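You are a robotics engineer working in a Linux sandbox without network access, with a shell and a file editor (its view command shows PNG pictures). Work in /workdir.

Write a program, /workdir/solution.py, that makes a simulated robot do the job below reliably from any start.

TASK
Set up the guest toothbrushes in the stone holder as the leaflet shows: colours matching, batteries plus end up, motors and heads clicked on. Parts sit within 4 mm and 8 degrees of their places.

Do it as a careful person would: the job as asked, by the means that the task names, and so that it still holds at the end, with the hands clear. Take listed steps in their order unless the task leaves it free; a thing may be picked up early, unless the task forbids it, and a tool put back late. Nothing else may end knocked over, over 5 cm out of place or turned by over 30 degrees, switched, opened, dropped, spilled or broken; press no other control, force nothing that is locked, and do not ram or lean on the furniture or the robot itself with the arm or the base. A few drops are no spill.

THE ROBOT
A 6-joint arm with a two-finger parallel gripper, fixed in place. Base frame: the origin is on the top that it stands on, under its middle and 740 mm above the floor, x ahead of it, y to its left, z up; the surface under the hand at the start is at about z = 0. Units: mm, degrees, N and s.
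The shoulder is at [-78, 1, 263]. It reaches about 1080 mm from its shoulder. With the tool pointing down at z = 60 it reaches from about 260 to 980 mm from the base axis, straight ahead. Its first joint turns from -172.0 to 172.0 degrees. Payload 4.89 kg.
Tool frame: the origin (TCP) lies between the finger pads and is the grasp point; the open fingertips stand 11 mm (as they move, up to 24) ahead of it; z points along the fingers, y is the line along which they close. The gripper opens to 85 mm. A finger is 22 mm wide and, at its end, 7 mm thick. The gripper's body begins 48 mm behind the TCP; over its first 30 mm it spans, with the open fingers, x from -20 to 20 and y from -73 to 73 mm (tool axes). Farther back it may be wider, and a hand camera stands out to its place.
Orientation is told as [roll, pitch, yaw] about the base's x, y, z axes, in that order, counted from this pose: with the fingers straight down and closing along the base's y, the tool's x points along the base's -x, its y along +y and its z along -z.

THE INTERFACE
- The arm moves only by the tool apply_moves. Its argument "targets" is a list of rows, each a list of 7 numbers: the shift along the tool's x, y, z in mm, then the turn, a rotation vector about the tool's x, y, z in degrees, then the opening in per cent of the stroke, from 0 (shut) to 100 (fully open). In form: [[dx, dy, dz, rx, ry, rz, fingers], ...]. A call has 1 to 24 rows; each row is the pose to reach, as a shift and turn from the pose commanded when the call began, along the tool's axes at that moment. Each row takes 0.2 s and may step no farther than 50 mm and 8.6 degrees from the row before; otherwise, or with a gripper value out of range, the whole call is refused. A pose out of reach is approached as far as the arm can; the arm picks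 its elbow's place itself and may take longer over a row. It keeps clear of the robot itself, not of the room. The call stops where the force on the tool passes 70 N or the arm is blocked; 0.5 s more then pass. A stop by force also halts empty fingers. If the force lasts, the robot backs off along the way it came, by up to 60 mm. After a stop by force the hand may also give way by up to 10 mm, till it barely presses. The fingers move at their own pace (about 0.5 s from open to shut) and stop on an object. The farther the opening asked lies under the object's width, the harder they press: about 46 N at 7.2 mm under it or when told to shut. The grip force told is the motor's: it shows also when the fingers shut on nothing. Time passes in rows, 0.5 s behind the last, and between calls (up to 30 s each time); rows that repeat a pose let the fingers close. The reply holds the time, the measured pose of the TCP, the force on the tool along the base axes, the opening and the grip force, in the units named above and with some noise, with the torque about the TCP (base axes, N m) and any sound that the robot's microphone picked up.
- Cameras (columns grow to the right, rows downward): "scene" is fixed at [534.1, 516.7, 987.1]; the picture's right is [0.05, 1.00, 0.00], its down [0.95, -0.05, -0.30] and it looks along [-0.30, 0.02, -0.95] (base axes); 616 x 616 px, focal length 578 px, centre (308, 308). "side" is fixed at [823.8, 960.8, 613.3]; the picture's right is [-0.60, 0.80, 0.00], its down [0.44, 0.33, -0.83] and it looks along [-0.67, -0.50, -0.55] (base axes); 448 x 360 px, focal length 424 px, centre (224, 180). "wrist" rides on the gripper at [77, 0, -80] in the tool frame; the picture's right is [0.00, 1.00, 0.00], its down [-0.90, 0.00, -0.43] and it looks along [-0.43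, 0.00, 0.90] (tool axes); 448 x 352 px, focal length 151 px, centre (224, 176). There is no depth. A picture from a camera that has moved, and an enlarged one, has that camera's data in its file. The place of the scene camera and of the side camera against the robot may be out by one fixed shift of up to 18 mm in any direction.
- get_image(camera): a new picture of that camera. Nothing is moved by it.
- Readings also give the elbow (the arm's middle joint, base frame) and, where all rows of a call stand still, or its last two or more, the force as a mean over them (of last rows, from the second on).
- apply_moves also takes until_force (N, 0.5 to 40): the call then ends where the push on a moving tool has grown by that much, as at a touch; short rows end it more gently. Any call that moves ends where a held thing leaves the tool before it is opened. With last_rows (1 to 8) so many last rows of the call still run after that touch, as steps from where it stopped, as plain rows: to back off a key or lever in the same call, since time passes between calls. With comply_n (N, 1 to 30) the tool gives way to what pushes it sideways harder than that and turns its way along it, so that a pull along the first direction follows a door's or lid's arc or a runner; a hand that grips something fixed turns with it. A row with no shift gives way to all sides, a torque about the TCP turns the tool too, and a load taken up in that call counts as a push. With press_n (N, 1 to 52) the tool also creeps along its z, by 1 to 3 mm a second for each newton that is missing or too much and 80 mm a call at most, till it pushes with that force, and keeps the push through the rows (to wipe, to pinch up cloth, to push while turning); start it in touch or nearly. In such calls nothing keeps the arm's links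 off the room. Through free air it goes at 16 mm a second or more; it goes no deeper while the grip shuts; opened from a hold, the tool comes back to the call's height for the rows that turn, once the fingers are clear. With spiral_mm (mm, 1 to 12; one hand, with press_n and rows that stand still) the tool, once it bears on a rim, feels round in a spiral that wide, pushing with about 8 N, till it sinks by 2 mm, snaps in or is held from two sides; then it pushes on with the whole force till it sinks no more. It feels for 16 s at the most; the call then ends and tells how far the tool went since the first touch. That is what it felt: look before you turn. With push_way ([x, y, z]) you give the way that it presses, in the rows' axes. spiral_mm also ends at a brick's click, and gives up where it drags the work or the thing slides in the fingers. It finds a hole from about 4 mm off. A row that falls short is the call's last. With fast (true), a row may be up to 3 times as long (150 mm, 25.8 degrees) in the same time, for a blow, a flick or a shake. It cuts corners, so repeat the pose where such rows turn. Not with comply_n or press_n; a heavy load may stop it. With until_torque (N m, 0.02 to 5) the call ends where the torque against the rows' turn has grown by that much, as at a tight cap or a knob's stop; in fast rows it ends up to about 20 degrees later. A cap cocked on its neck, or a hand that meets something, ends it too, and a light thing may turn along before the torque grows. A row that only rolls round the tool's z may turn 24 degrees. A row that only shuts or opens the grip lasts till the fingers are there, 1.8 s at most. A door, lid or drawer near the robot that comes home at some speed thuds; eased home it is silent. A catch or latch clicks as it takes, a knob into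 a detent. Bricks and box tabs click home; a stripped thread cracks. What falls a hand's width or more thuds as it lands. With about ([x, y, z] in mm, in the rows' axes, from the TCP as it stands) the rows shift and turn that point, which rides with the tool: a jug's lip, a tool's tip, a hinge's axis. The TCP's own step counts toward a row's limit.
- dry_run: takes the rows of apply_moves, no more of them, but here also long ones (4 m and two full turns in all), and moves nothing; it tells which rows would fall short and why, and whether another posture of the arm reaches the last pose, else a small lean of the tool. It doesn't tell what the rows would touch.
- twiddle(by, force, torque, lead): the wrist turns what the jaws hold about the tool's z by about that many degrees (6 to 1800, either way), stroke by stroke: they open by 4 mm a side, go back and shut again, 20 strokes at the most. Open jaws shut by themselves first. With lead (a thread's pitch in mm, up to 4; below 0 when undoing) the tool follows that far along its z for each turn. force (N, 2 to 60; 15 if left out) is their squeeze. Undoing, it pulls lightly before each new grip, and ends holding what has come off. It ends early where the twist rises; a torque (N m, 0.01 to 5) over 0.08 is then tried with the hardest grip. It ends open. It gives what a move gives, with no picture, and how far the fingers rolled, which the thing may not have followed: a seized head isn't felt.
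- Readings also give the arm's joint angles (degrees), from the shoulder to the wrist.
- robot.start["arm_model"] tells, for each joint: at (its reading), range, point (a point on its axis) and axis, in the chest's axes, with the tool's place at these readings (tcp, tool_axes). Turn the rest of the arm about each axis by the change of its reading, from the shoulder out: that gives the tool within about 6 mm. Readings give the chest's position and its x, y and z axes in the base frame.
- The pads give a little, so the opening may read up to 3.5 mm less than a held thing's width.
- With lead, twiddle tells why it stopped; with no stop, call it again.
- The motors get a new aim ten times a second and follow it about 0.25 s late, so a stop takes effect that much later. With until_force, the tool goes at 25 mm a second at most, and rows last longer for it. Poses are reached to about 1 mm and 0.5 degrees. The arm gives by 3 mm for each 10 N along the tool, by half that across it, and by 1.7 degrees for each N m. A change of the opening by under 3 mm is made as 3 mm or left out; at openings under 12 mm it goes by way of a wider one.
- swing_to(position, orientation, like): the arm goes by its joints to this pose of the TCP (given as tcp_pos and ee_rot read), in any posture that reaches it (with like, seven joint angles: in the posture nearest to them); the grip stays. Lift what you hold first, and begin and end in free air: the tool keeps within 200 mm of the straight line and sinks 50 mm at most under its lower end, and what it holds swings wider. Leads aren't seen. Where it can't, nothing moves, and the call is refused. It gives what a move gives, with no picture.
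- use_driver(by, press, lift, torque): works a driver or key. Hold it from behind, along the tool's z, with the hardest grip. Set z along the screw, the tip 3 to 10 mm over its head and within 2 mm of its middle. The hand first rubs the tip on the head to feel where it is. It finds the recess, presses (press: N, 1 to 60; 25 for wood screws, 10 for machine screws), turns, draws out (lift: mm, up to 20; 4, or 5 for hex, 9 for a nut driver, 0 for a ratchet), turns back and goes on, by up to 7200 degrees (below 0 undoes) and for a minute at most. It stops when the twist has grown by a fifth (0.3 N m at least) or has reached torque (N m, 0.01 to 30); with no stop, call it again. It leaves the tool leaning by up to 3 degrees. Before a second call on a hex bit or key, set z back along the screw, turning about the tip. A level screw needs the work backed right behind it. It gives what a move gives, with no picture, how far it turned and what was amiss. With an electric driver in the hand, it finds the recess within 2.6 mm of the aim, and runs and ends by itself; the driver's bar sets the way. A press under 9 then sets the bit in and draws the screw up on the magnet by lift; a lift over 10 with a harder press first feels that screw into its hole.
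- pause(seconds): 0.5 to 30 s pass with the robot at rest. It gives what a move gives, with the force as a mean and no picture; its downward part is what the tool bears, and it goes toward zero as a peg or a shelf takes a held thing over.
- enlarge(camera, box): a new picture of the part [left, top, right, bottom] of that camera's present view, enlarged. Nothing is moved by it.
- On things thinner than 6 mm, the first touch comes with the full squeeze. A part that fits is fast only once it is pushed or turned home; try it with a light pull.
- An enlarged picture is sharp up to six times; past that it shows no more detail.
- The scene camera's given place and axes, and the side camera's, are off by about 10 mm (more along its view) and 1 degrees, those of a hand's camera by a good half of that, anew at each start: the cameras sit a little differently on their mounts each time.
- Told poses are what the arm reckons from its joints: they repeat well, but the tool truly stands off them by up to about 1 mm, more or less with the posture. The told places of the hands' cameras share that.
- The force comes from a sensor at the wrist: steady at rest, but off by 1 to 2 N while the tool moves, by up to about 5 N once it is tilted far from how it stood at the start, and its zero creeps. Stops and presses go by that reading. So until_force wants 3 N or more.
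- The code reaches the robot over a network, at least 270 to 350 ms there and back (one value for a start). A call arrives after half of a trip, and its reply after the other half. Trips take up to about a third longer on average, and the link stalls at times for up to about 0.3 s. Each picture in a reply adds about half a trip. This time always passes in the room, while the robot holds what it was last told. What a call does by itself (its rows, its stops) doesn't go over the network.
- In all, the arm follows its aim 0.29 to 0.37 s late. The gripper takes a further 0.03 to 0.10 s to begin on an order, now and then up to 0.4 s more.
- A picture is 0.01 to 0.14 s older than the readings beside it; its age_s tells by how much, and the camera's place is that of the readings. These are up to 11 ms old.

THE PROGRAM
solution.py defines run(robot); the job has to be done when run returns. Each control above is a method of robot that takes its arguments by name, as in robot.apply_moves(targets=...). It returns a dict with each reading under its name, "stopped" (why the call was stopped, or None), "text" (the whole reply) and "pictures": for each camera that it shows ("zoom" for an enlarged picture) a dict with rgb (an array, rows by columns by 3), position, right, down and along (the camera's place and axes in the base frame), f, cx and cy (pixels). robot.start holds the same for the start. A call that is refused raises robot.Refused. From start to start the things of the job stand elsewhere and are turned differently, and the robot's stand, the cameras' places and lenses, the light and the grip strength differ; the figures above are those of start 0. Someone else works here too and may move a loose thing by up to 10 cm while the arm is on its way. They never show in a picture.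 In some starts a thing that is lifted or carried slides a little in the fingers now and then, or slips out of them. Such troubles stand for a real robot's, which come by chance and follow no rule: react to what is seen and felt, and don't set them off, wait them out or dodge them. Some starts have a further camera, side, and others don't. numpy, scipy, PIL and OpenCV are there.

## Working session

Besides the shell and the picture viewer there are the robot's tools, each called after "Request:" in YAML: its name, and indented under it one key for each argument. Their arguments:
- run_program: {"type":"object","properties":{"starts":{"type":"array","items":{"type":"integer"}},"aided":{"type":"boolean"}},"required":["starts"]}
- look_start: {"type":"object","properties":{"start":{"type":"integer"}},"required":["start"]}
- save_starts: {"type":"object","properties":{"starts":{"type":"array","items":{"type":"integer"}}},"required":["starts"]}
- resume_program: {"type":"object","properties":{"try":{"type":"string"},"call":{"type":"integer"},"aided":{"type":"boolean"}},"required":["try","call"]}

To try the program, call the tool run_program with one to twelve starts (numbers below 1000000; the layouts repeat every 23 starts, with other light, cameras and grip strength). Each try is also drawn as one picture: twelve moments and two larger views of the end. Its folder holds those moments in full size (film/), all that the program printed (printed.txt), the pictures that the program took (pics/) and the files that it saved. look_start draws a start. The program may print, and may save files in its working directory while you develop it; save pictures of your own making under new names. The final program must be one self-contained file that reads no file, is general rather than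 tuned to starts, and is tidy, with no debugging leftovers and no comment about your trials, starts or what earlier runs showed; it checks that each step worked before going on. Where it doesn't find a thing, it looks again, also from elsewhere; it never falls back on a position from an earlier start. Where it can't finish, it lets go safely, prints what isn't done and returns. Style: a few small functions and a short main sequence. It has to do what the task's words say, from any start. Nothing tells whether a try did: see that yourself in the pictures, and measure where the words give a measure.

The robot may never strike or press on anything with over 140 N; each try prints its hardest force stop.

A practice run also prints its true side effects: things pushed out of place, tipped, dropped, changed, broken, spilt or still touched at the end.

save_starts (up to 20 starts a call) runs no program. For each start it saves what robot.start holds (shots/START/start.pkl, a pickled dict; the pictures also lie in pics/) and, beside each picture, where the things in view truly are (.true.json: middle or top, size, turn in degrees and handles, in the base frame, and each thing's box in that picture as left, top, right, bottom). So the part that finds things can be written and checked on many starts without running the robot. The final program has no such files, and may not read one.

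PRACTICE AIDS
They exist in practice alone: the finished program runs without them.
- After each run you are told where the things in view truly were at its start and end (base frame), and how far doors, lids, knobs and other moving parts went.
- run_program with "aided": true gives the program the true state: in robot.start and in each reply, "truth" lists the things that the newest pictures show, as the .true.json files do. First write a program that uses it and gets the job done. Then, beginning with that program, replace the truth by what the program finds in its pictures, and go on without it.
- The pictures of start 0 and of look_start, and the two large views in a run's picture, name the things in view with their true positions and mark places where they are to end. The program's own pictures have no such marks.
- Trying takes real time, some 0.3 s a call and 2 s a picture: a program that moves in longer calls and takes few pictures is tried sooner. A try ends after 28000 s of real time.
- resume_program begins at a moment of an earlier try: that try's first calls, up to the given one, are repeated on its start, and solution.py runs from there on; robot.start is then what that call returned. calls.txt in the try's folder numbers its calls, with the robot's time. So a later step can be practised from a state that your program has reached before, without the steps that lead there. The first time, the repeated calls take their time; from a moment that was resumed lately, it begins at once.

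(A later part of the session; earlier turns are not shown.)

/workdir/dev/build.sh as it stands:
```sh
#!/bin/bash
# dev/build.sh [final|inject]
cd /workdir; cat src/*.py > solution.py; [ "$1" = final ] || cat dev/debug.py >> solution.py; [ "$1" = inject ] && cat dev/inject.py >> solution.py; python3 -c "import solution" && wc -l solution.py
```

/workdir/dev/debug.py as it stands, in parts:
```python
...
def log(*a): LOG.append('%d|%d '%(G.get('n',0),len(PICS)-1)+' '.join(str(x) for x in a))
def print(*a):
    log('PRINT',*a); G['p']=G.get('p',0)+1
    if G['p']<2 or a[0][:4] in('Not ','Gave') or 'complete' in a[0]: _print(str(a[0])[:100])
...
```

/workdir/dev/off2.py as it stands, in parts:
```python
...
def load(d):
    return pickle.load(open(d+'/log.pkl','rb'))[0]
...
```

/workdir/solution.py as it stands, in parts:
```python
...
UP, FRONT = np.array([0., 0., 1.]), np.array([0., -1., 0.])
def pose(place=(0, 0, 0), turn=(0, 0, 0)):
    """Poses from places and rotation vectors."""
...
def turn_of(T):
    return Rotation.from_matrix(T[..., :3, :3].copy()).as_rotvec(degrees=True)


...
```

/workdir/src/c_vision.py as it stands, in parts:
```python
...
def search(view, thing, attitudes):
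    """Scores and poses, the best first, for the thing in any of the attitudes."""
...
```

```bash
cd /workdir && grep -l "no longer where\|review: moved" runs/*/log.txt; cat > tmp/moved2.py <<'E'
import re,glob,numpy as np
for f in sorted(glob.glob('runs/*/log.txt')):
    first={};taken=set()
    for l in open(f):
        m=re.search(r'(recognise|inspect|track) (.*?)( True)? \((\S+) (\S+) (\S+) \|',l)
        if m and 'False' not in l and m[2] not in taken:
            p=np.array([float(m[4]),float(m[5])]); d=np.linalg.norm(first.setdefault(m[2],p)-p)
            if d>(22 if m[2]=='holder' else 9): print(f,l[:110].strip(),round(d)); first[m[2]]=p
        m=re.search(r'PLAN (.*) h ',l)
        if m: n=m[1]
        if ' took' in l: taken.add(n)
E
python3 tmp/moved2.py
```

```text
runs/015_start3/log.txt
runs/017_start0/log.txt
runs/017_start14/log.txt
runs/017_start17/log.txt
runs/017_start8/log.txt
runs/021_start5/log.txt
runs/023_start10/log.txt
runs/023_start17/log.txt
runs/023_start19/log.txt
runs/023_start7/log.txt
runs/023_start9/log.txt
runs/025_start106/log.txt
runs/026_start0/log.txt
runs/015_start3/log.txt 225|81 recognise peg block (276.1 796.1 -0.2 | tilt 26.5 yaw 85.2) 0.64 err [ 3.   4.1 -1.9] yaw 85.0 tilt 0 11
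runs/017_start0/log.txt 100|48 recognise orange motor (124.3 456.1 15.2 | tilt 90.4 yaw -94.7) 0.91 err [-0.8  0.3  0.9] yaw 176.0 til 73
runs/017_start17/log.txt 271|89 recognise teal motor (-11.5 652.8 15.8 | tilt 91.4 yaw -121.1) 0.82 err [-0.1  0.5  0.7] yaw -31.0 tilt 94
runs/017_start8/log.txt 551|176 recognise orange motor (179.3 458.0 14.2 | tilt 90.6 yaw -132.8) 0.85 err [-0.6  0.3 -0.3] yaw -42.0 t 51
runs/021_start5/log.txt 745|181 recognise cup (80.0 838.3 0.0 | tilt 0.0 yaw 2.3) 0.81 err [ 1.   0.3 -0.5] yaw 70.0 tilt 0 78
runs/023_start9/log.txt 440|134 recognise orange motor (390.7 254.9 15.0 | tilt 90.8 yaw -142.5) 0.85 err [-1.2 -0.1  0.4] yaw 128.0 t 51
runs/026_start0/log.txt 209|88 recognise teal head (150.2 819.2 20.1 | tilt 0.3 yaw 82.1) 0.9 err [-1.3  0.8 -1. ] yaw 82.0 tilt 0 238
```

```bash
cd /workdir && cat > dev/ghost.py <<'E'

# ---- fault injection: believed places are shifted, as if things had been moved
_take=take; GH={}
def ghost(things,rng):
    a=rng.uniform(0,6.28); c=things[0].centre; M=pose(c+rng.uniform(15,100)*np.array([np.cos(a),np.sin(a),0]),UP*rng.uniform(-20,20))@pose(-c)
    for t in things: t.pose=M@t.pose
    log('GHOST',things[0].name,things[0].centre-c,turn_of(M))
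def take(arm,eye,part,*a):
    tb=eye.table; rng=G.setdefault('rng3',np.random.default_rng(int(abs(arm.robot.start['pictures']['wrist']['rgb'].sum()))))
    when=GH.setdefault('when',[rng.integers(0,4),rng.integers(4,10)]); k=tb.parts.index(part)
    if k==6 and 'b' not in GH: GH['b']=1; ghost([tb.block,*tb.parts[6:8]],rng)
    elif k not in (6,7) and ('p',k) not in GH and GH.setdefault(('p',k),rng.random())<.3: ghost([part],rng)
    _take(arm,eye,part,*a)
    if k in when and k not in GH and part.pose[2,2]>.9:
        GH[k]=1; before=tb.holder.pose; ghost([tb.holder]+[p for p in tb.parts if p.done],rng); GH['M']=tb.holder.pose@inv(before)
_deliver=deliver
def deliver(arm,eye,table,goal=None):
    M=GH.pop('M',None)
    _deliver(arm,eye,table,goal if M is None or goal is None else M@goal)
E
dev/build.sh; cat dev/ghost.py >> solution.py
```

```text
1495 solution.py
```

Request:
run_program:
  starts: [1,2,3,4,13,21]
  aided: true

```text
start 1: the program ran to its end; ended at 1493 s after 920 calls; force stops 0; side effects: none; picture: runs/027_start1/film.png
truly, at the start (base frame, mm): stone holder middle [391.0, 374.0, 19.0], turned -179.0 degrees; brush handle middle [144.0, 616.0, 34.0], turned 15.0 degrees; battery middle [368.0, 744.0, 25.0], turned -101.0 degrees; brush handle middle [303.0, 536.0, 34.0], turned -96.0 degrees; battery middle [101.0, 618.0, 25.0], turned -40.0 degrees; travel toothpaste middle [133.0, 757.0, 49.0], turned -68.0 degrees; rinsing cup middle [229.0, 475.0, 38.0], turned -22.0 degrees; brush motor middle [457.0, 252.0, 14.0], turned -126.0 degrees; brush head middle [252.0, 785.0, 58.0], turned 118.0 degrees; brush motor middle [206.0, 372.0, 14.0], turned -132.0 degrees; brush head middle [231.0, 825.0, 58.0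], turned 118.0 degrees; leaflet middle [-57.0, 580.0, 133.0], turned 92.0 degrees
truly, at the end (base frame, mm): stone holder middle [391.0, 374.0, 19.0], turned -179.0 degrees; brush handle middle [481.0, 375.0, 42.0], turned -57.0 degrees; battery middle [481.0, 374.0, 63.0], turned -168.0 degrees; brush handle middle [423.0, 374.0, 42.0], turned -139.0 degrees; battery middle [423.0, 374.0, 63.0], turned -107.0 degrees; travel toothpaste middle [368.0, 374.0, 71.0], turned -178.0 degrees; rinsing cup middle [311.0, 373.0, 60.0], turned -40.0 degrees; brush motor middle [481.0, 375.0, 111.0], turned 179.0 degrees; brush head middle [481.0, 377.0, 178.0], turned -179.0 degrees; brush motor middle [423.0, 374.0, 111.0], turned -179.0 degrees; brush head middle [423.0, 377.0, 178.0], turned -180.0 degrees; peg block middle [261.0, 763.0, 16.0], turned 118.0 degrees
The teal handle: it is no longer where it was.
The set is complete.

start 2: the program ran to its end; ended at 1549 s after 946 calls; force stops 0; side effects: none; picture: runs/027_start2/film.png
truly, at the start (base frame, mm): stone holder middle [359.0, 417.0, 19.0], turned 35.0 degrees; brush handle middle [99.0, 610.0, 34.0], turned 137.0 degrees; battery middle [199.0, 628.0, 25.0], turned -132.0 degrees; brush handle middle [335.0, 157.0, 34.0], turned -47.0 degrees; battery middle [254.0, 575.0, 25.0], turned 100.0 degrees; travel toothpaste middle [332.0, 716.0, 49.0], turned 69.0 degrees; rinsing cup middle [170.0, 466.0, 38.0], turned -62.0 degrees; brush motor middle [175.0, 356.0, 14.0], turned -128.0 degrees; brush head middle [151.0, 801.0, 58.0], turned 82.0 degrees; brush motor middle [229.0, 247.0, 14.0], turned 26.0 degrees; brush head middle [157.0, 846.0, 58.0], turned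 82.0 degrees
truly, at the end (base frame, mm): stone holder middle [359.0, 417.0, 19.0], turned 35.0 degrees; brush handle middle [286.0, 364.0, 42.0], turned 170.0 degrees; battery middle [286.0, 364.0, 63.0], turned 176.0 degrees; brush handle middle [333.0, 398.0, 42.0], turned -9.0 degrees; battery middle [334.0, 398.0, 63.0], turned 68.0 degrees; travel toothpaste middle [377.0, 429.0, 71.0], turned 36.0 degrees; rinsing cup middle [425.0, 463.0, 60.0], turned -83.0 degrees; brush motor middle [286.0, 364.0, 111.0], turned 36.0 degrees; brush head middle [287.0, 363.0, 178.0], turned 35.0 degrees; brush motor middle [333.0, 398.0, 111.0], turned 35.0 degrees; brush head middle [335.0, 396.0, 178.0], turned 35.0 degrees; leaflet middle [-59.0, 586.0, 133.0], turned 93.0 degrees; peg block middle [145.0, 778.0, 16.0], turned 82.0 degrees
The teal handle: the holder is no longer where it was.
The set is complete.

start 3: the program ran to its end; ended at 1428 s after 910 calls; force stops 0; side effects: none; picture: runs/027_start3/film.png
truly, at the start (base frame, mm): stone holder middle [253.0, 516.0, 19.0], turned 10.0 degrees; brush handle middle [266.0, 218.0, 34.0], turned 5.0 degrees; battery middle [177.0, 619.0, 25.0], turned 69.0 degrees; brush handle middle [236.0, 335.0, 34.0], turned 131.0 degrees; battery middle [227.0, 678.0, 25.0], turned 148.0 degrees; travel toothpaste middle [56.0, 706.0, 49.0], turned -141.0 degrees; rinsing cup middle [-9.0, 824.0, 38.0], turned -65.0 degrees; brush motor middle [151.0, 371.0, 14.0], turned -39.0 degrees; brush head middle [270.0, 816.0, 58.0], turned 85.0 degrees; brush motor middle [436.0, 364.0, 14.0], turned -121.0 degrees; brush head middle [274.0, 862.0, 58.0], turned 85.0 degrees; leaflet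 middle [-106.0, 404.0, 133.0], turned 92.0 degrees
truly, at the end (base frame, mm): stone holder middle [253.0, 516.0, 19.0], turned 10.0 degrees; brush handle middle [165.0, 501.0, 42.0], turned 11.0 degrees; battery middle [222.0, 511.0, 63.0], turned 73.0 degrees; brush handle middle [222.0, 511.0, 42.0], turned 81.0 degrees; battery middle [165.0, 501.0, 63.0], turned 160.0 degrees; travel toothpaste middle [276.0, 520.0, 71.0], turned -170.0 degrees; rinsing cup middle [333.0, 530.0, 60.0], turned -88.0 degrees; brush motor middle [165.0, 501.0, 111.0], turned 9.0 degrees; brush head middle [165.0, 499.0, 178.0], turned 10.0 degrees; brush motor middle [222.0, 511.0, 111.0], turned 10.0 degrees; brush head middle [223.0, 508.0, 178.0], turned 10.0 degrees; peg block middle [266.0, 793.0, 16.0], turned 85.0 degrees; leaflet middle [-106.0, 404.0, 133.0], turned 92.0 degrees
The orange handle: it is no longer where it was.
The set is complete.

start 4: the program ran to its end; ended at 1687 s after 1068 calls; force stops 0; side effects: none; picture: runs/027_start4/film.png
truly, at the start (base frame, mm): stone holder middle [224.0, 479.0, 19.0], turned -92.0 degrees; brush handle middle [337.0, 457.0, 34.0], turned 71.0 degrees; battery middle [135.0, 858.0, 25.0], turned 4.0 degrees; brush handle middle [106.0, 357.0, 34.0], turned 71.0 degrees; battery middle [108.0, 597.0, 25.0], turned 177.0 degrees; travel toothpaste middle [365.0, 755.0, 49.0], turned -112.0 degrees; rinsing cup middle [358.0, 589.0, 38.0], turned 72.0 degrees; brush motor middle [85.0, 499.0, 14.0], turned -65.0 degrees; brush head middle [250.0, 727.0, 58.0], turned 86.0 degrees; brush motor middle [116.0, 237.0, 14.0], turned 7.0 degrees; brush head middle [253.0, 773.0, 58.0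], turned 86.0 degrees; peg block middle [246.0, 704.0, 16.0], turned 86.0 degrees; leaflet middle [-109.0, 446.0, 133.0], turned 82.0 degrees
truly, at the end (base frame, mm): stone holder middle [224.0, 479.0, 19.0], turned -92.0 degrees; brush handle middle [228.0, 570.0, 42.0], turned 85.0 degrees; battery middle [226.0, 512.0, 63.0], turned -67.0 degrees; brush handle middle [225.0, 511.0, 42.0], turned 23.0 degrees; battery middle [227.0, 569.0, 63.0], turned 109.0 degrees; travel toothpaste middle [223.0, 457.0, 71.0], turned -93.0 degrees; rinsing cup middle [220.0, 399.0, 60.0], turned 49.0 degrees; brush motor middle [228.0, 570.0, 111.0], turned -94.0 degrees; brush head middle [225.0, 570.0, 178.0], turned -93.0 degrees; brush motor middle [225.0, 511.0, 111.0], turned -90.0 degrees; brush head middle [223.0, 511.0, 178.0], turned -92.0 degrees; peg block middle [246.0, 705.0, 16.0], turned 86.0 degrees; leaflet middle [-109.0, 446.0, 133.0], turned 82.0 degrees
The orange handle: it is no longer where it was.
The set is complete.

start 13: the program ran to its end; ended at 1727 s after 1112 calls; force stops 0; side effects: none; picture: runs/027_start13/film.png
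truly, at the start (base frame, mm): stone holder middle [496.0, -182.0, 19.0], turned -6.0 degrees; brush handle middle [664.0, -233.0, 34.0], turned 10.0 degrees; battery middle [740.0, -231.0, 25.0], turned 51.0 degrees; brush handle middle [331.0, -281.0, 34.0], turned -126.0 degrees; battery middle [424.0, -246.0, 25.0], turned 24.0 degrees; travel toothpaste middle [514.0, -75.0, 49.0], turned -151.0 degrees; rinsing cup middle [777.0, -380.0, 38.0], turned -73.0 degrees; brush motor middle [374.0, -78.0, 14.0], turned 145.0 degrees; brush head middle [764.0, -130.0, 58.0], turned -13.0 degrees; brush motor middle [413.0, -355.0, 14.0], turned -118.0 degrees; brush head middle [809.0, -140.0, 58.0], turned -13.0 degrees; peg block middle [742.0, -123.0, 16.0], turned -13.0 degrees
truly, at the end (base frame, mm): stone holder middle [496.0, -182.0, 19.0], turned -6.0 degrees; brush handle middle [407.0, -174.0, 42.0], turned -34.0 degrees; battery middle [465.0, -180.0, 63.0], turned 46.0 degrees; brush handle middle [464.0, -180.0, 42.0], turned -116.0 degrees; battery middle [407.0, -174.0, 63.0], turned -70.0 degrees; travel toothpaste middle [518.0, -184.0, 71.0], turned 175.0 degrees; rinsing cup middle [577.0, -190.0, 60.0], turned -140.0 degrees; brush motor middle [407.0, -174.0, 111.0], turned -6.0 degrees; brush head middle [407.0, -177.0, 178.0], turned -6.0 degrees; brush motor middle [464.0, -180.0, 111.0], turned -5.0 degrees; brush head middle [464.0, -182.0, 178.0], turned -7.0 degrees; leaflet middle [581.0, 139.0, 133.0], turned -4.0 degrees; peg block middle [742.0, -123.0, 16.0], turned -13.0 degrees
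The battery for the teal handle: the teal handle is no longer where it was.
The set is complete.

start 21: the program ran to its end; ended at 1508 s after 904 calls; force stops 0; side effects: none; picture: runs/027_start21/film.png
truly, at the start (base frame, mm): stone holder middle [264.0, 452.0, 19.0], turned -99.0 degrees; brush handle middle [402.0, 308.0, 34.0], turned -154.0 degrees; battery middle [389.0, 711.0, 25.0], turned -59.0 degrees; brush handle middle [220.0, 177.0, 34.0], turned -90.0 degrees; battery middle [385.0, 399.0, 25.0], turned 166.0 degrees; travel toothpaste middle [435.0, 711.0, 49.0], turned -131.0 degrees; rinsing cup middle [176.0, 666.0, 38.0], turned -5.0 degrees; brush motor middle [371.0, 231.0, 14.0], turned 175.0 degrees; brush head middle [261.0, 719.0, 58.0], turned 89.0 degrees; brush motor middle [189.0, 286.0, 14.0], turned 155.0 degrees; brush head middle [262.0, 765.0, 58.0], turned 89.0 degrees; leaflet middle [-64.0, 373.0, 133.0], turned 85.0 degrees
truly, at the end (base frame, mm): stone holder middle [264.0, 452.0, 19.0], turned -99.0 degrees; brush handle middle [279.0, 541.0, 42.0], turned -147.0 degrees; battery middle [280.0, 542.0, 63.0], turned -97.0 degrees; brush handle middle [269.0, 485.0, 42.0], turned -38.0 degrees; battery middle [269.0, 485.0, 63.0], turned 62.0 degrees; travel toothpaste middle [261.0, 431.0, 71.0], turned -99.0 degrees; rinsing cup middle [252.0, 373.0, 60.0], turned -43.0 degrees; brush motor middle [279.0, 541.0, 111.0], turned -100.0 degrees; brush head middle [277.0, 542.0, 178.0], turned -100.0 degrees; brush motor middle [269.0, 485.0, 111.0], turned -98.0 degrees; brush head middle [267.0, 485.0, 178.0], turned -100.0 degrees; leaflet middle [-64.0, 373.0, 133.0], turned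 85.0 degrees; peg block middle [259.0, 696.0, 16.0], turned 89.0 degrees
The teal handle: it is no longer where it was.
The set is complete.
```

```bash
cd /workdir; for s in 1 2 3 4 13 21; do echo "== $s"; grep "GHOST\|PRINT\|review" runs/027_start$s/log.txt | cut -d' ' -f2- | sed 's/PRINT The //; s/is no longer where it was/gone/; s/ \[[^]]*\]$//; s/battery for the/bat/g; s/  */ /g' | tr '\n' ';'; echo; done; python3 - <<'E'
import pickle,glob,numpy as np
for d in sorted(glob.glob('/workdir/runs/02[567]_*')):
    P,C=pickle.load(open(d+'/log.pkl','rb'))
    F=[(np.linalg.norm(c[2]['contact_force']),i) for i,c in enumerate(C) if 'contact_force' in c[2]]
    print(d[-12:],'%.0f'%max(F)[0],end='; ')
E
```

```text
== 1
GHOST teal handle [ 9.8 -77.8 0. ];teal handle: it gone.;GHOST holder [ 31.7 -28.3 0. ];bat orange handle: the orange handle gone.;GHOST holder [ 10.1 -11.5 0. ];teal motor: the teal handle gone.;GHOST peg block [15.8 65.1 0. ];teal head: it gone.;review: moved;GHOST toothpaste [-25.3 17.1 0. ];toothpaste: it gone.;toothpaste: it gone.;GHOST cup [-17.2 -50.9 0. ];cup: it gone.;set is complete.;
== 2
GHOST holder [-20.3 45. 0. ];teal handle: the holder gone.;GHOST orange handle [10.3 43.7 0. ];orange handle: it gone.;GHOST bat teal handle [-10.2 -42.2 0. ];bat teal handle: it gone.;GHOST peg block [-12.2 -11.5 0. ];teal head: it gone.;review: moved;GHOST holder [ 38.7 -32.9 0. ];orange head: the orange motor gone.;GHOST cup [14.8 -6.9 0. ];cup: it gone.;cup: it slipped out of the fingers.;set is complete.;
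== 3
GHOST orange handle [-53.8 -34.6 0. ];orange handle: it gone.;GHOST holder [10.1 45. 0. ];orange handle: the holder gone.;GHOST teal motor [-14.2 45.8 0. ];teal motor: it gone.;GHOST orange motor [32.8 -6.7 0. ];orange motor: it gone.;GHOST peg block [-58.8 -10.7 0. ];teal head: it gone.;review: moved;GHOST holder [-34.1 16.5 0. ];toothpaste: the holder gone.;set is complete.;
== 4
GHOST orange handle [-46.7 -0.5 0. ];orange handle: it gone.;orange handle: it slipped out of the fingers.;GHOST holder [-52.5 -65.2 0. ];bat teal handle: the teal handle gone.;GHOST bat orange handle [ 5.8 19. 0. ];bat orange handle: it gone.;teal motor: it slipped out of the fingers.;teal motor: it slipped out of the fingers.;GHOST peg block [61.4 27.8 0. ];teal head: it gone.;review: moved;review: moved;teal head: it slipped out of the fingers.;GHOST holder [57.4 -2.3 0. ];orange head: the orange motor gone.;set is complete.;
== 13
GHOST holder [31.7 36.9 0. ];bat teal handle: the teal handle gone.;bat teal handle: it slipped out of the fingers.;GHOST teal motor [12.8 15.5 0. ];teal motor: it gone.;GHOST orange motor [ -6.9 -73.7 0. ];orange motor: it gone.;GHOST peg block [ 56.4 -52.7 0. ];teal head: it gone.;review: moved;teal head: there is no clear way.;teal head: there is no clear way.;teal head: there is no clear way.;teal head: there is no clear way.;teal head: there is no clear way.;teal head: there is no clear way.;GHOST toothpaste [-84.7 36.1 0. ];toothpaste: it gone.;GHOST holder [ 77.8 -14.1 0. ];cup: the holder gone.;set is complete.;
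== 21
GHOST teal handle [ 29.6 -10. 0. ];teal handle: it gone.;GHOST bat teal handle [-79.5 -55.7 0. ];bat teal handle: it gone.;GHOST holder [-27.5 -6.2 0. ];bat orange handle: the orange handle gone.;GHOST holder [39.2 16.8 0. ];teal motor: the teal handle gone.;orange motor: it gone.;GHOST peg block [-17.4 -8.1 0. ];teal head: it gone.;review: moved;review: moved;set is complete.;
025_start100 28; 025_start101 24; 025_start102 27; 025_start103 37; 025_start104 30; 025_start105 26; 025_start106 26; 025_start107 23; 025_start108 35; 025_start109 26; 025_start110 28; 025_start111 29; s/026_start0 34; /026_start14 24; /026_start15 36; s/026_start5 30; s/027_start1 28; /027_start13 27; s/027_start2 30; /027_start21 28; s/027_start3 34; s/027_start4 30; 
```

```bash
cd /workdir && awk '/GHOST peg/{p=1} /inspect orange head True \(46/{p=0} p' runs/027_start13/log.txt | cut -c1-170 | grep -v None | head -60
```

```text
580|153 GHOST peg block [ 56.4 -52.7   0. ] [ 0.   0.  -6.6]
583|154  track teal head (820.1 -183.5 20.2 | tilt 0.1 yaw -18.2) q0.12 err [ 10.4 -45.7  -0.8] yaw -13.0 tilt 0
583|154 PRINT The teal head: it is no longer where it was.
587|155 inspect teal head False (820.1 -183.5 20.2 | tilt 0.1 yaw -18.2) q0.18 err [ 10.4 -45.7  -0.8] yaw -13.0 tilt 0
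590|156 inspect teal head False (820.1 -183.5 20.2 | tilt 0.1 yaw -18.2) q0.08 err [ 10.4 -45.7  -0.8] yaw -13.0 tilt 0
594|158 recognise teal head (766.7 -126.3 14.7 | tilt 1.1 yaw -13.7) 0.75 err [ 1.6  0.8 -6.4] yaw -13.0 tilt 0
600|160 inspect teal head True (764.8 -128.3 19.7 | tilt 0.1 yaw -13.1) q0.91 err [ 0.2 -0.7 -1.3] yaw -13.0 tilt 0
604|162 inspect peg block False (798.8 -175.0 0.0 | tilt 0.0 yaw 160.6) q0.15 err [ 56.8 -52.   -6. ] yaw -13.0 tilt 0
607|163 inspect peg block False (798.8 -175.0 0.0 | tilt 0.0 yaw 160.6) q0.13 err [ 56.8 -52.   -6. ] yaw -13.0 tilt 0
611|165 recognise peg block (742.1 -123.0 0.0 | tilt 0.0 yaw 167.0) 0.97 err [ 0.1 -0.  -6. ] yaw -13.0 tilt 0
618|167 inspect peg block True (742.5 -122.7 0.0 | tilt 0.0 yaw 167.0) q0.80 err [ 0.5  0.3 -6. ] yaw -13.0 tilt 0
621|168 inspect orange head False (863.7 -198.6 20.1 | tilt 0.2 yaw -18.1) q0.06 err [ 53.9 -61.   -0.9] yaw -13.0 tilt 0
624|169 inspect orange head False (863.7 -198.6 20.1 | tilt 0.2 yaw -18.1) q0.06 err [ 53.9 -61.   -0.9] yaw -13.0 tilt 0
629|171 recognise orange head (809.5 -138.3 20.1 | tilt 0.1 yaw -14.0) 0.93 err [-0.  -0.7 -0.9] yaw -13.0 tilt 0
637|173 inspect orange head True (809.3 -138.3 20.1 | tilt 0.0 yaw -13.2) q0.92 err [-0.3 -0.7 -0.9] yaw -13.0 tilt 0
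637|173 review: moved
643|175 inspect teal head True (764.6 -128.2 20.2 | tilt 0.0 yaw -13.4) q0.85 err [ 0.  -0.5 -0.8] yaw -13.0 tilt 0
645|176 PLAN teal head h 63 lean 0 room 14.9 15.3 goal (407.2 -174.2 140.0 | tilt 0.0 yaw -5.7)
649|177  track teal head (764.9 -128.3 20.2 | tilt 0.0 yaw -13.3) q0.83 err [ 0.4 -0.6 -0.8] yaw -13.0 tilt 0
651|178  track teal head (764.8 -128.5 20.2 | tilt 0.0 yaw -13.2) q0.82 err [ 0.3 -0.9 -0.8] yaw -13.0 tilt 0
659|178  took 10.9 45.4 [-1.   0.3 76.2] [  0.3  -0.3 -57.3]
659|178 PRINT The teal head: there is no clear way.
664|180  held shift 0.6 [-1.1 -0.3 76.2] [  0.5  -0.  -57.3] 10.9 [68, 43, 32] 68 err [ 0.1 -0.3  0.1] yaw -30.0 tilt 0
666|180  let go (700.4 -239.6 0.3 | tilt 0.1 yaw -30.0) [-0.2, 0.1, 1.0]
674|182 inspect teal head True (700.1 -239.4 0.0 | tilt 0.0 yaw -30.1) q0.91 err [-0.1 -0.4 -1. ] yaw -30.0 tilt 0
676|183 PLAN teal head h 63 lean 0 room 20.0 15.3 goal (407.2 -174.2 140.0 | tilt 0.0 yaw -5.7)
679|184  track teal head (700.2 -239.5 0.0 | tilt 0.0 yaw -30.6) q0.83 err [-0.  -0.5 -1. ] yaw -30.0 tilt 0
681|185  track teal head (700.0 -239.6 0.0 | tilt 0.0 yaw -30.7) q0.84 err [-0.2 -0.6 -1. ] yaw -30.0 tilt 0
685|185  took 10.9 45.9 [-0.4  0.  76.4] [ -0.    0.  -57.3]
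685|185 PRINT The teal head: there is no clear way.
690|187  held shift 0.5 [-0.2 -0.5 76.3] [  0.    0.2 -57.3] 10.9 [83, 43, 32] 83 err [-0.  -0.2 -1. ] yaw -45.0 tilt 0
692|187  let go (660.0 -319.1 0.0 | tilt 0.3 yaw -45.3) [-0.4, -0.7, 1.1]
700|189 inspect teal head True (660.0 -318.8 0.0 | tilt 0.0 yaw -45.6) q0.89 err [-0.8 -0.5 -1. ] yaw -46.0 tilt 0
702|190 PLAN teal head h 63 lean 0 room 20.0 15.3 goal (407.2 -174.2 140.0 | tilt 0.0 yaw -5.7)
705|191  track teal head (659.9 -318.8 0.0 | tilt 0.0 yaw -45.6) q0.83 err [-0.8 -0.5 -1. ] yaw -46.0 tilt 0
707|192  track teal head (659.7 -318.9 0.0 | tilt 0.0 yaw -45.8) q0.84 err [-1.1 -0.5 -1. ] yaw -46.0 tilt 0
715|192  took 10.9 45.8 [-0.2  0.  77.1] [  0.2  -0.  -57.3]
715|192 PRINT The teal head: there is no clear way.
720|194  held shift 0.6 [-0.2 -0.5 76.8] [  0.3   0.2 -57.3] 10.9 [68, 41, 33] 68 err [ 0.1 -0.6 -0.7] yaw -45.0 tilt 1
722|194  let go (659.3 -320.7 0.3 | tilt 0.3 yaw -45.0) [-0.4, -0.5, 1.0]
731|196 inspect teal head True (659.2 -320.0 0.0 | tilt 0.0 yaw -45.2) q0.91 err [-0.5 -0.7 -1. ] yaw -45.0 tilt 0
733|197 PLAN teal head h 63 lean 10 room 20.0 20.0 goal (407.2 -174.2 140.0 | tilt 0.0 yaw -5.7)
738|198  track teal head (659.2 -319.5 0.0 | tilt 0.0 yaw -45.1) q0.83 err [-0.5 -0.2 -1. ] yaw -45.0 tilt 0
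740|199  track teal head (659.3 -319.5 0.0 | tilt 0.0 yaw -45.2) q0.83 err [-0.4 -0.2 -1. ] yaw -45.0 tilt 0
748|199  took 10.9 46.1 [-11.1  -0.2  75.5] [  9.8   0.2 -56.5]
748|199 PRINT The teal head: there is no clear way.
753|201  held shift 0.1 [-11.2  -0.1  75.5] [  9.9   0.1 -56.4] 10.9 [72, 43, 44] 81 err [-0.2  0.3 -1.5] yaw -44.0 tilt 0
755|201  let go (660.0 -320.6 -0.4 | tilt 0.2 yaw -44.9) [0.0, -0.1, 0.9]
763|203 inspect teal head True (659.7 -320.3 0.0 | tilt 0.0 yaw -44.7) q0.86 err [-0.  0. -1.] yaw -45.0 tilt 0
765|204 PLAN teal head h 63 lean 0 room 20.0 15.3 goal (407.2 -174.2 140.0 | tilt 0.0 yaw -5.7)
768|205  track teal head (660.2 -320.2 0.0 | tilt 0.0 yaw -45.1) q0.83 err [ 0.5  0.1 -1. ] yaw -45.0 tilt 0
770|206  track teal head (659.9 -320.2 0.0 | tilt 0.0 yaw -45.3) q0.83 err [ 0.2  0.1 -1. ] yaw -45.0 tilt 0
778|206  took 10.9 45.9 [ 0.  -0.1 76.8] [ -0.1   0.1 -57.3]
778|206 PRINT The teal head: there is no clear way.
783|208  held shift 0.5 [-0.4 -0.3 77. ] [  0.2   0.  -57.3] 10.9 [71, 51, 31] 71 err [ 0.5  0.5 -0.6] yaw -44.0 tilt 0
785|208  let go (659.6 -320.6 -0.4 | tilt 0.3 yaw -44.9) [-0.3, -0.3, 1.4]
793|210 inspect teal head True (659.8 -320.2 0.0 | tilt 0.0 yaw -45.4) q0.86 err [ 0.1  0.1 -1. ] yaw -45.0 tilt 0
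795|211 PLAN teal head h 63 lean 10 room 20.0 20.0 goal (407.2 -174.2 140.0 | tilt 0.0 yaw -5.7)
800|212  track teal head (659.8 -320.7 0.0 | tilt 0.0 yaw -45.4) q0.83 err [ 0.1 -0.4 -1. ] yaw -45.0 tilt 0
802|213  track teal head (659.7 -320.6 0.0 | tilt 0.0 yaw -45.4) q0.84 err [-0.  -0.3 -1. ] yaw -45.0 tilt 0
```

```bash
cd /workdir && ls && wc -l src/*.py && cat src/d_arm.py
```

```text
dev
pics
runs
shots
solution.py
src
start0
tmp
  101 src/a_geom.py
  208 src/b_things.py
  280 src/c_vision.py
  242 src/d_arm.py
  281 src/e_eye.py
  321 src/f_job.py
 1433 total
# ------------------------------------------------------------------------------------- the arm

SHOULDER = np.array([60., 0., 263.])  # where the first two axes cross
UPPER_ARM, FOREARM, SIDESTEP, WRIST, HAND = 425, 392, 134, 100, 242
JOINT_RANGE = np.array([[-165, -20, 8, -60, 20, -172], [165, 105, 160, 268, 160, 172]])
STROKE = 85
OVERHEAD = 112  # clears every loose thing, wherever it has been put
CARRY_HEIGHT = 45


def joints(T):
    """The joint angles for tool poses, with the elbow up and the wrist turned outward."""
    x, z = T[..., :3, 0], T[..., :3, 2]
    centre = T[..., :3, 3] - HAND * z - SHOULDER
    aside = np.arcsin(np.minimum(SIDESTEP / norm(centre[..., :2], axis=-1), 1))
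    q1 = np.arctan2(centre[..., 1], centre[..., 0]) - aside
    ahead = np.stack([np.cos(q1), np.sin(q1), 0 * q1], -1)
    left = np.cross(UP, ahead)
    link = unit(np.cross(z, left))
    out, high = dot(centre - WRIST * link, ahead), dot(centre - WRIST * link, UP)
    stretch = (out ** 2 + high ** 2 - UPPER_ARM ** 2 - FOREARM ** 2) / (2 * UPPER_ARM * FOREARM)
    q3 = np.arccos(np.clip(stretch, -1, 1))
    q2 = np.arctan2(out, high) - np.arctan2(FOREARM * np.sin(q3), UPPER_ARM + FOREARM * np.cos(q3))
    q4 = q2 + q3 + np.arctan2(dot(link, UP), dot(link, ahead))
    q6 = np.arctan2(dot(x, np.cross(link, z)), -dot(x, link))
    return np.degrees(np.stack([q1, q2, q3, q4, np.radians(angle(z, left)), q6], -1))


def skeleton(q):
    """The tool's poses for joint angles, and the places of the elbow and the three wrist joints."""
    q1, q2, q3, q4, q5, q6 = np.moveaxis(np.radians(q), -1, 0)[..., None]
    ahead = np.cos(q1) * [1, 0, 0] + np.sin(q1) * [0, 1, 0]
    left = np.cross(UP, ahead)
    upper, fore, link = (np.sin(a) * ahead + np.cos(a) * UP
                         for a in (q2, q2 + q3, q2 + q3 - q4 + np.pi / 2))
    links = [SHOULDER + UPPER_ARM * upper, FOREARM * fore, SIDESTEP * left, WRIST * link]
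    places = np.cumsum(links, axis=0)
    z = np.cos(q5) * left + np.sin(q5) * np.cross(left, link)
    x = np.sin(q6) * np.cross(link, z) - np.cos(q6) * link
    T = pose(places[3] + HAND * z)
    T[..., :3, :3] = np.stack([x, np.cross(z, x), z], -1)
    return T, places


def slack(T):
    """How far tool poses are inside what the arm can do without meeting itself or its mast."""
    q = joints(T)
    wrist = skeleton(q)[1][1] - SHOULDER
    wrist[..., 2] = np.maximum(wrist[..., 2], 0)
    to_ends = np.minimum(q - JOINT_RANGE[0], JOINT_RANGE[1] - q).min(-1)
    to_mast = q[..., 1] + 15 - .27 * np.maximum(q[..., 0] - 60, 0)
    return np.min([to_ends, to_mast, (norm(wrist, axis=-1) - 170) / 4], axis=0)


def tips(width):
    """How far the fingertips stand ahead of the TCP."""
    return np.sqrt(57.5 ** 2 - (width / 2 - 5.7) ** 2) - 33


def beads(a, b, radius):
    """A row of balls (x, y, z, radius)."""
    count = int(norm(np.subtract(b, a)) / radius / 1.3) + 2
    return np.c_[np.linspace(a, b, count), np.full(count, radius)]


def hand_balls(width):
    """Balls that fill the gripper and its camera, in the tool's frame."""
    y, tip = width / 2, tips(width)
    quarter = np.vstack([beads((7.5, y + 3.5, tip - 3.5), (7.5, y + 3.5, tip - 36), 4),
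                         beads((4, y + 7, tip - 14), (4, y + 7, tip - 36), 7),
                         beads((3, y + 16, tip - 47), (3, 58, -70), 14),
                         beads((10, y + 6, tip - 52), (10, 14, -74), 10)])
    return np.vstack([quarter * (a, b, 1, 1) for a, b in product((1, -1), repeat=2)] + [
        beads((0, -52, -86), (0, 52, -86), 22), beads((0, 0, -108), (0, 0, -200), 43),
        beads((-41, -5, -94), (-41, -5, -110), 18), beads((-41, 5, -94), (-41, 5, -110), 18),
        beads((50, 0, -112), (84, 0, -96), 24)])


def arm_balls(T, balls):
    """The given balls of the tool and those of the arm's links, in the base frame."""
    places = skeleton(joints(T))[1]
    upper_arm = SHOULDER + places[2] - places[1], places[0] + places[2] - places[1]
    links = np.concatenate([np.linspace(a, b, 4)[1:] for a, b in (upper_arm, *zip(places, places[1:]))])
    centres = np.concatenate([put(T, balls[:, :3]), np.moveaxis(links, 0, -2)], axis=-2)
    return centres, np.r_[balls[:, 3], np.full(len(links), 62)]


def lowest(T, balls):
    centres, radii = arm_balls(T, balls)
    return (centres[..., 2] - radii).min(-1)


def clearance(T, balls, things):
    centres, radii = arm_balls(T, balls)
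    gaps = [(thing.gap(centres, radii + 20) - radii).min(-1) for thing in things]
    return np.minimum(np.min(gaps, axis=0), 20)


def paced(path, step):
    """Poses along a path, at most one row's shift and turn apart."""
    moves = inv(path[:-1]) @ path[1:]
    shifts, turns = moves[:, :3, 3], turn_of(moves)
    efforts = np.maximum(norm(shifts, axis=1) / step, norm(turns, axis=1) / 7) + 1e-6
    stops = np.linspace(0, efforts.sum(), int(efforts.sum()) + 2)[1:]
    along = np.interp(stops, np.r_[0, np.cumsum(efforts)], np.arange(len(path)))
    leg = np.minimum(np.int32(along), len(moves) - 1)
    share = (along - leg)[:, None]
    return path[leg] @ pose(share * shifts[leg], share * turns[leg])


class Arm:
    """Moves the robot and keeps its latest readings."""

    def __init__(self, robot, table):
        self.robot, self.table, self.opening = robot, table, STROKE
        self.held = self.grip = self.gripped = self.in_hand = None
        self.clicked = False
        self.note(robot.start)

    def note(self, reply):
        turn = Rotation.from_euler('xyz', reply['ee_rot'], degrees=True).as_rotvec(degrees=True)
        self.pose = pose(reply['tcp_pos'], turn) @ DOWN
        self.flipped = reply['joint angles'][5] < 0
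        self.width, self.push = reply['gripper_width'], reply['contact_force'][2]
        self.clicked |= any(sound in str(reply.get('heard')) for sound in ('snap', 'click'))
        if self.held:
            self.held.pose = self.pose @ self.in_hand
            if reply['grip_force'] < .7 or self.width < 2:
                self.held.lose()
                self.held = None
                raise Trouble('it slipped out of the fingers')
        return reply['stopped'] or next((reply[key] for key in reply if 'out of reach' in key), None)

    def balls(self):
        """Balls that fill the gripper and what it holds."""
        if not self.held:
            return hand_balls(self.opening)
        radius = self.held.size[:2].max() / 2
        ends = put(self.in_hand, np.outer((radius, self.held.size[2] - radius), UP))
        return np.vstack([hand_balls(self.width), beads(*ends, radius)])

    def rows(self, path):
        steps = inv(self.pose) @ path
        turns, fingers = turn_of(steps), np.full(len(steps), 100 * self.opening / STROKE)
        for before, turn in zip(turns, turns[1:]):
            turn -= 360 * unit(turn) * (norm(turn - before) > 180)
        return np.c_[steps[:, :3, 3], turns, fingers].tolist()

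    def move(self, *path, step=40, **options):
        """Goes straight from pose to pose; tells why it stopped, if it did."""
        path = paced(np.array([self.pose, *path]), step)
        for first in range(0, len(path), 20):
            rows = self.rows(path[first:first + 20])
            stopped = self.note(self.robot.apply_moves(targets=rows, **options))
            if stopped:
                return stopped

    def lift(self, by, **options):
        return self.move(raised(self.pose, by), **options)

    def hold_still(self, rows):
        self.note(self.robot.apply_moves(targets=[[0] * 6 + [100 * self.opening / STROKE]] * rows))

    def jaws(self, opening):
        self.opening = float(np.clip(opening, 0, STROKE))
        self.hold_still(2)

    def settle(self, goal):
        """Comes exactly to a pose; a short last step is the most accurate."""
        for _ in range(3):
            self.move(raised(goal, 2.5))
            self.move(goal)
            if norm((self.pose - goal)[:2, 3]) < .3:
                break

    def arc(self, start, goal):
        """A way by the joints, raised over whatever is in it; None if the arm can't follow it."""
        line, balls = skeleton(np.linspace(joints(start), joints(goal), 40))[0], self.balls()
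        floor = CARRY_HEIGHT if self.held else OVERHEAD
        lifts = np.maximum(floor - lowest(line, balls), 0) + np.arange(0, 330, 15)[:, None]
        clear = clearance(raised(line, lifts), balls, self.table.known(self.held)) > 12
        needed = np.where(clear, lifts, 1000).min(0)
        apart = norm(line[:, None, :2, 3] - line[:, :2, 3], axis=-1)
        path = raised(line, (needed - .7 * np.maximum(apart - 25, 0)).max(1))
        return path if slack(path).min() > min(slack(start), 0) - 2 else None

    def routes(self, start, goal):
        """One arc, then pairs of them: by way of an easy posture, or of places around the ends."""
        q = (joints(start) + joints(goal)) / 2
        around = pose(circle(0, 130, count=8))
        vias = skeleton([q[0], 15, 90, 105, 90, q[5]])[0], *around @ goal, *around @ start
        for stops in [(start, goal)] + [(start, via, goal) for via in vias if slack(via) > 0]:
            arcs = [self.arc(a, b) for a, b in zip(stops, stops[1:])]
            if all(arc is not None for arc in arcs):
                yield arcs

    def route(self, start, goal):
        """The arcs to follow, if any: a part is carried round tall things rather than over them."""
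        def effort(arcs):
            places = put(np.vstack(arcs) @ self.in_hand, self.held.middle)
            return norm(np.diff(places, axis=0), axis=1) @ places[1:, 2] ** 2
        routes = self.routes(start, goal)
        return min(routes, key=effort, default=None) if self.held else next(routes, None)

    def can_reach(self, first, second):
        """Whether the robot itself agrees that it can go to one pose and then to another."""
        path = []
        for start, goal in ((self.pose, first), (first, second)):
            arcs = self.route(start, goal)
            if arcs is None:
                return False
            route = np.vstack(arcs)
            path += [*route[np.linspace(0, len(route) - 1, 10, dtype=int)], goal]
        return 'would fall short' not in self.robot.dry_run(targets=self.rows(path))

    def travel(self, goal):
        """Goes up, over and down to a pose."""
        arcs = self.route(self.pose, goal)
        if arcs is None:
            raise Trouble('there is no clear way')
        for stretch in [piece for arc in arcs for piece in (arc[:1], arc[1:])] + [goal[None]]:
            if abs(stretch[-1] - self.pose).max() > 1 or len(stretch) > 1:
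                stopped = self.move(*stretch, step=25 if self.held else 40)
                if stopped:
                    raise Trouble(f'the arm fell short ({stopped})')

    def visit(self, goal):
        """Travels with an empty hand, and comes to rest; tells whether it got there."""
        try:
            self.travel(goal)
        except Trouble:
            return False
        self.hold_still(1)
        return True

    def swing(self, goal):
        """Goes by the joints, into the posture that joints() assumes."""
        turn = Rotation.from_matrix((goal @ DOWN)[:3, :3]).as_euler('xyz', degrees=True)
        self.note(self.robot.swing_to(position=goal[:3, 3].tolist(), orientation=turn.tolist(),
                                      like=np.insert(joints(goal), 2, 0).tolist()))
```

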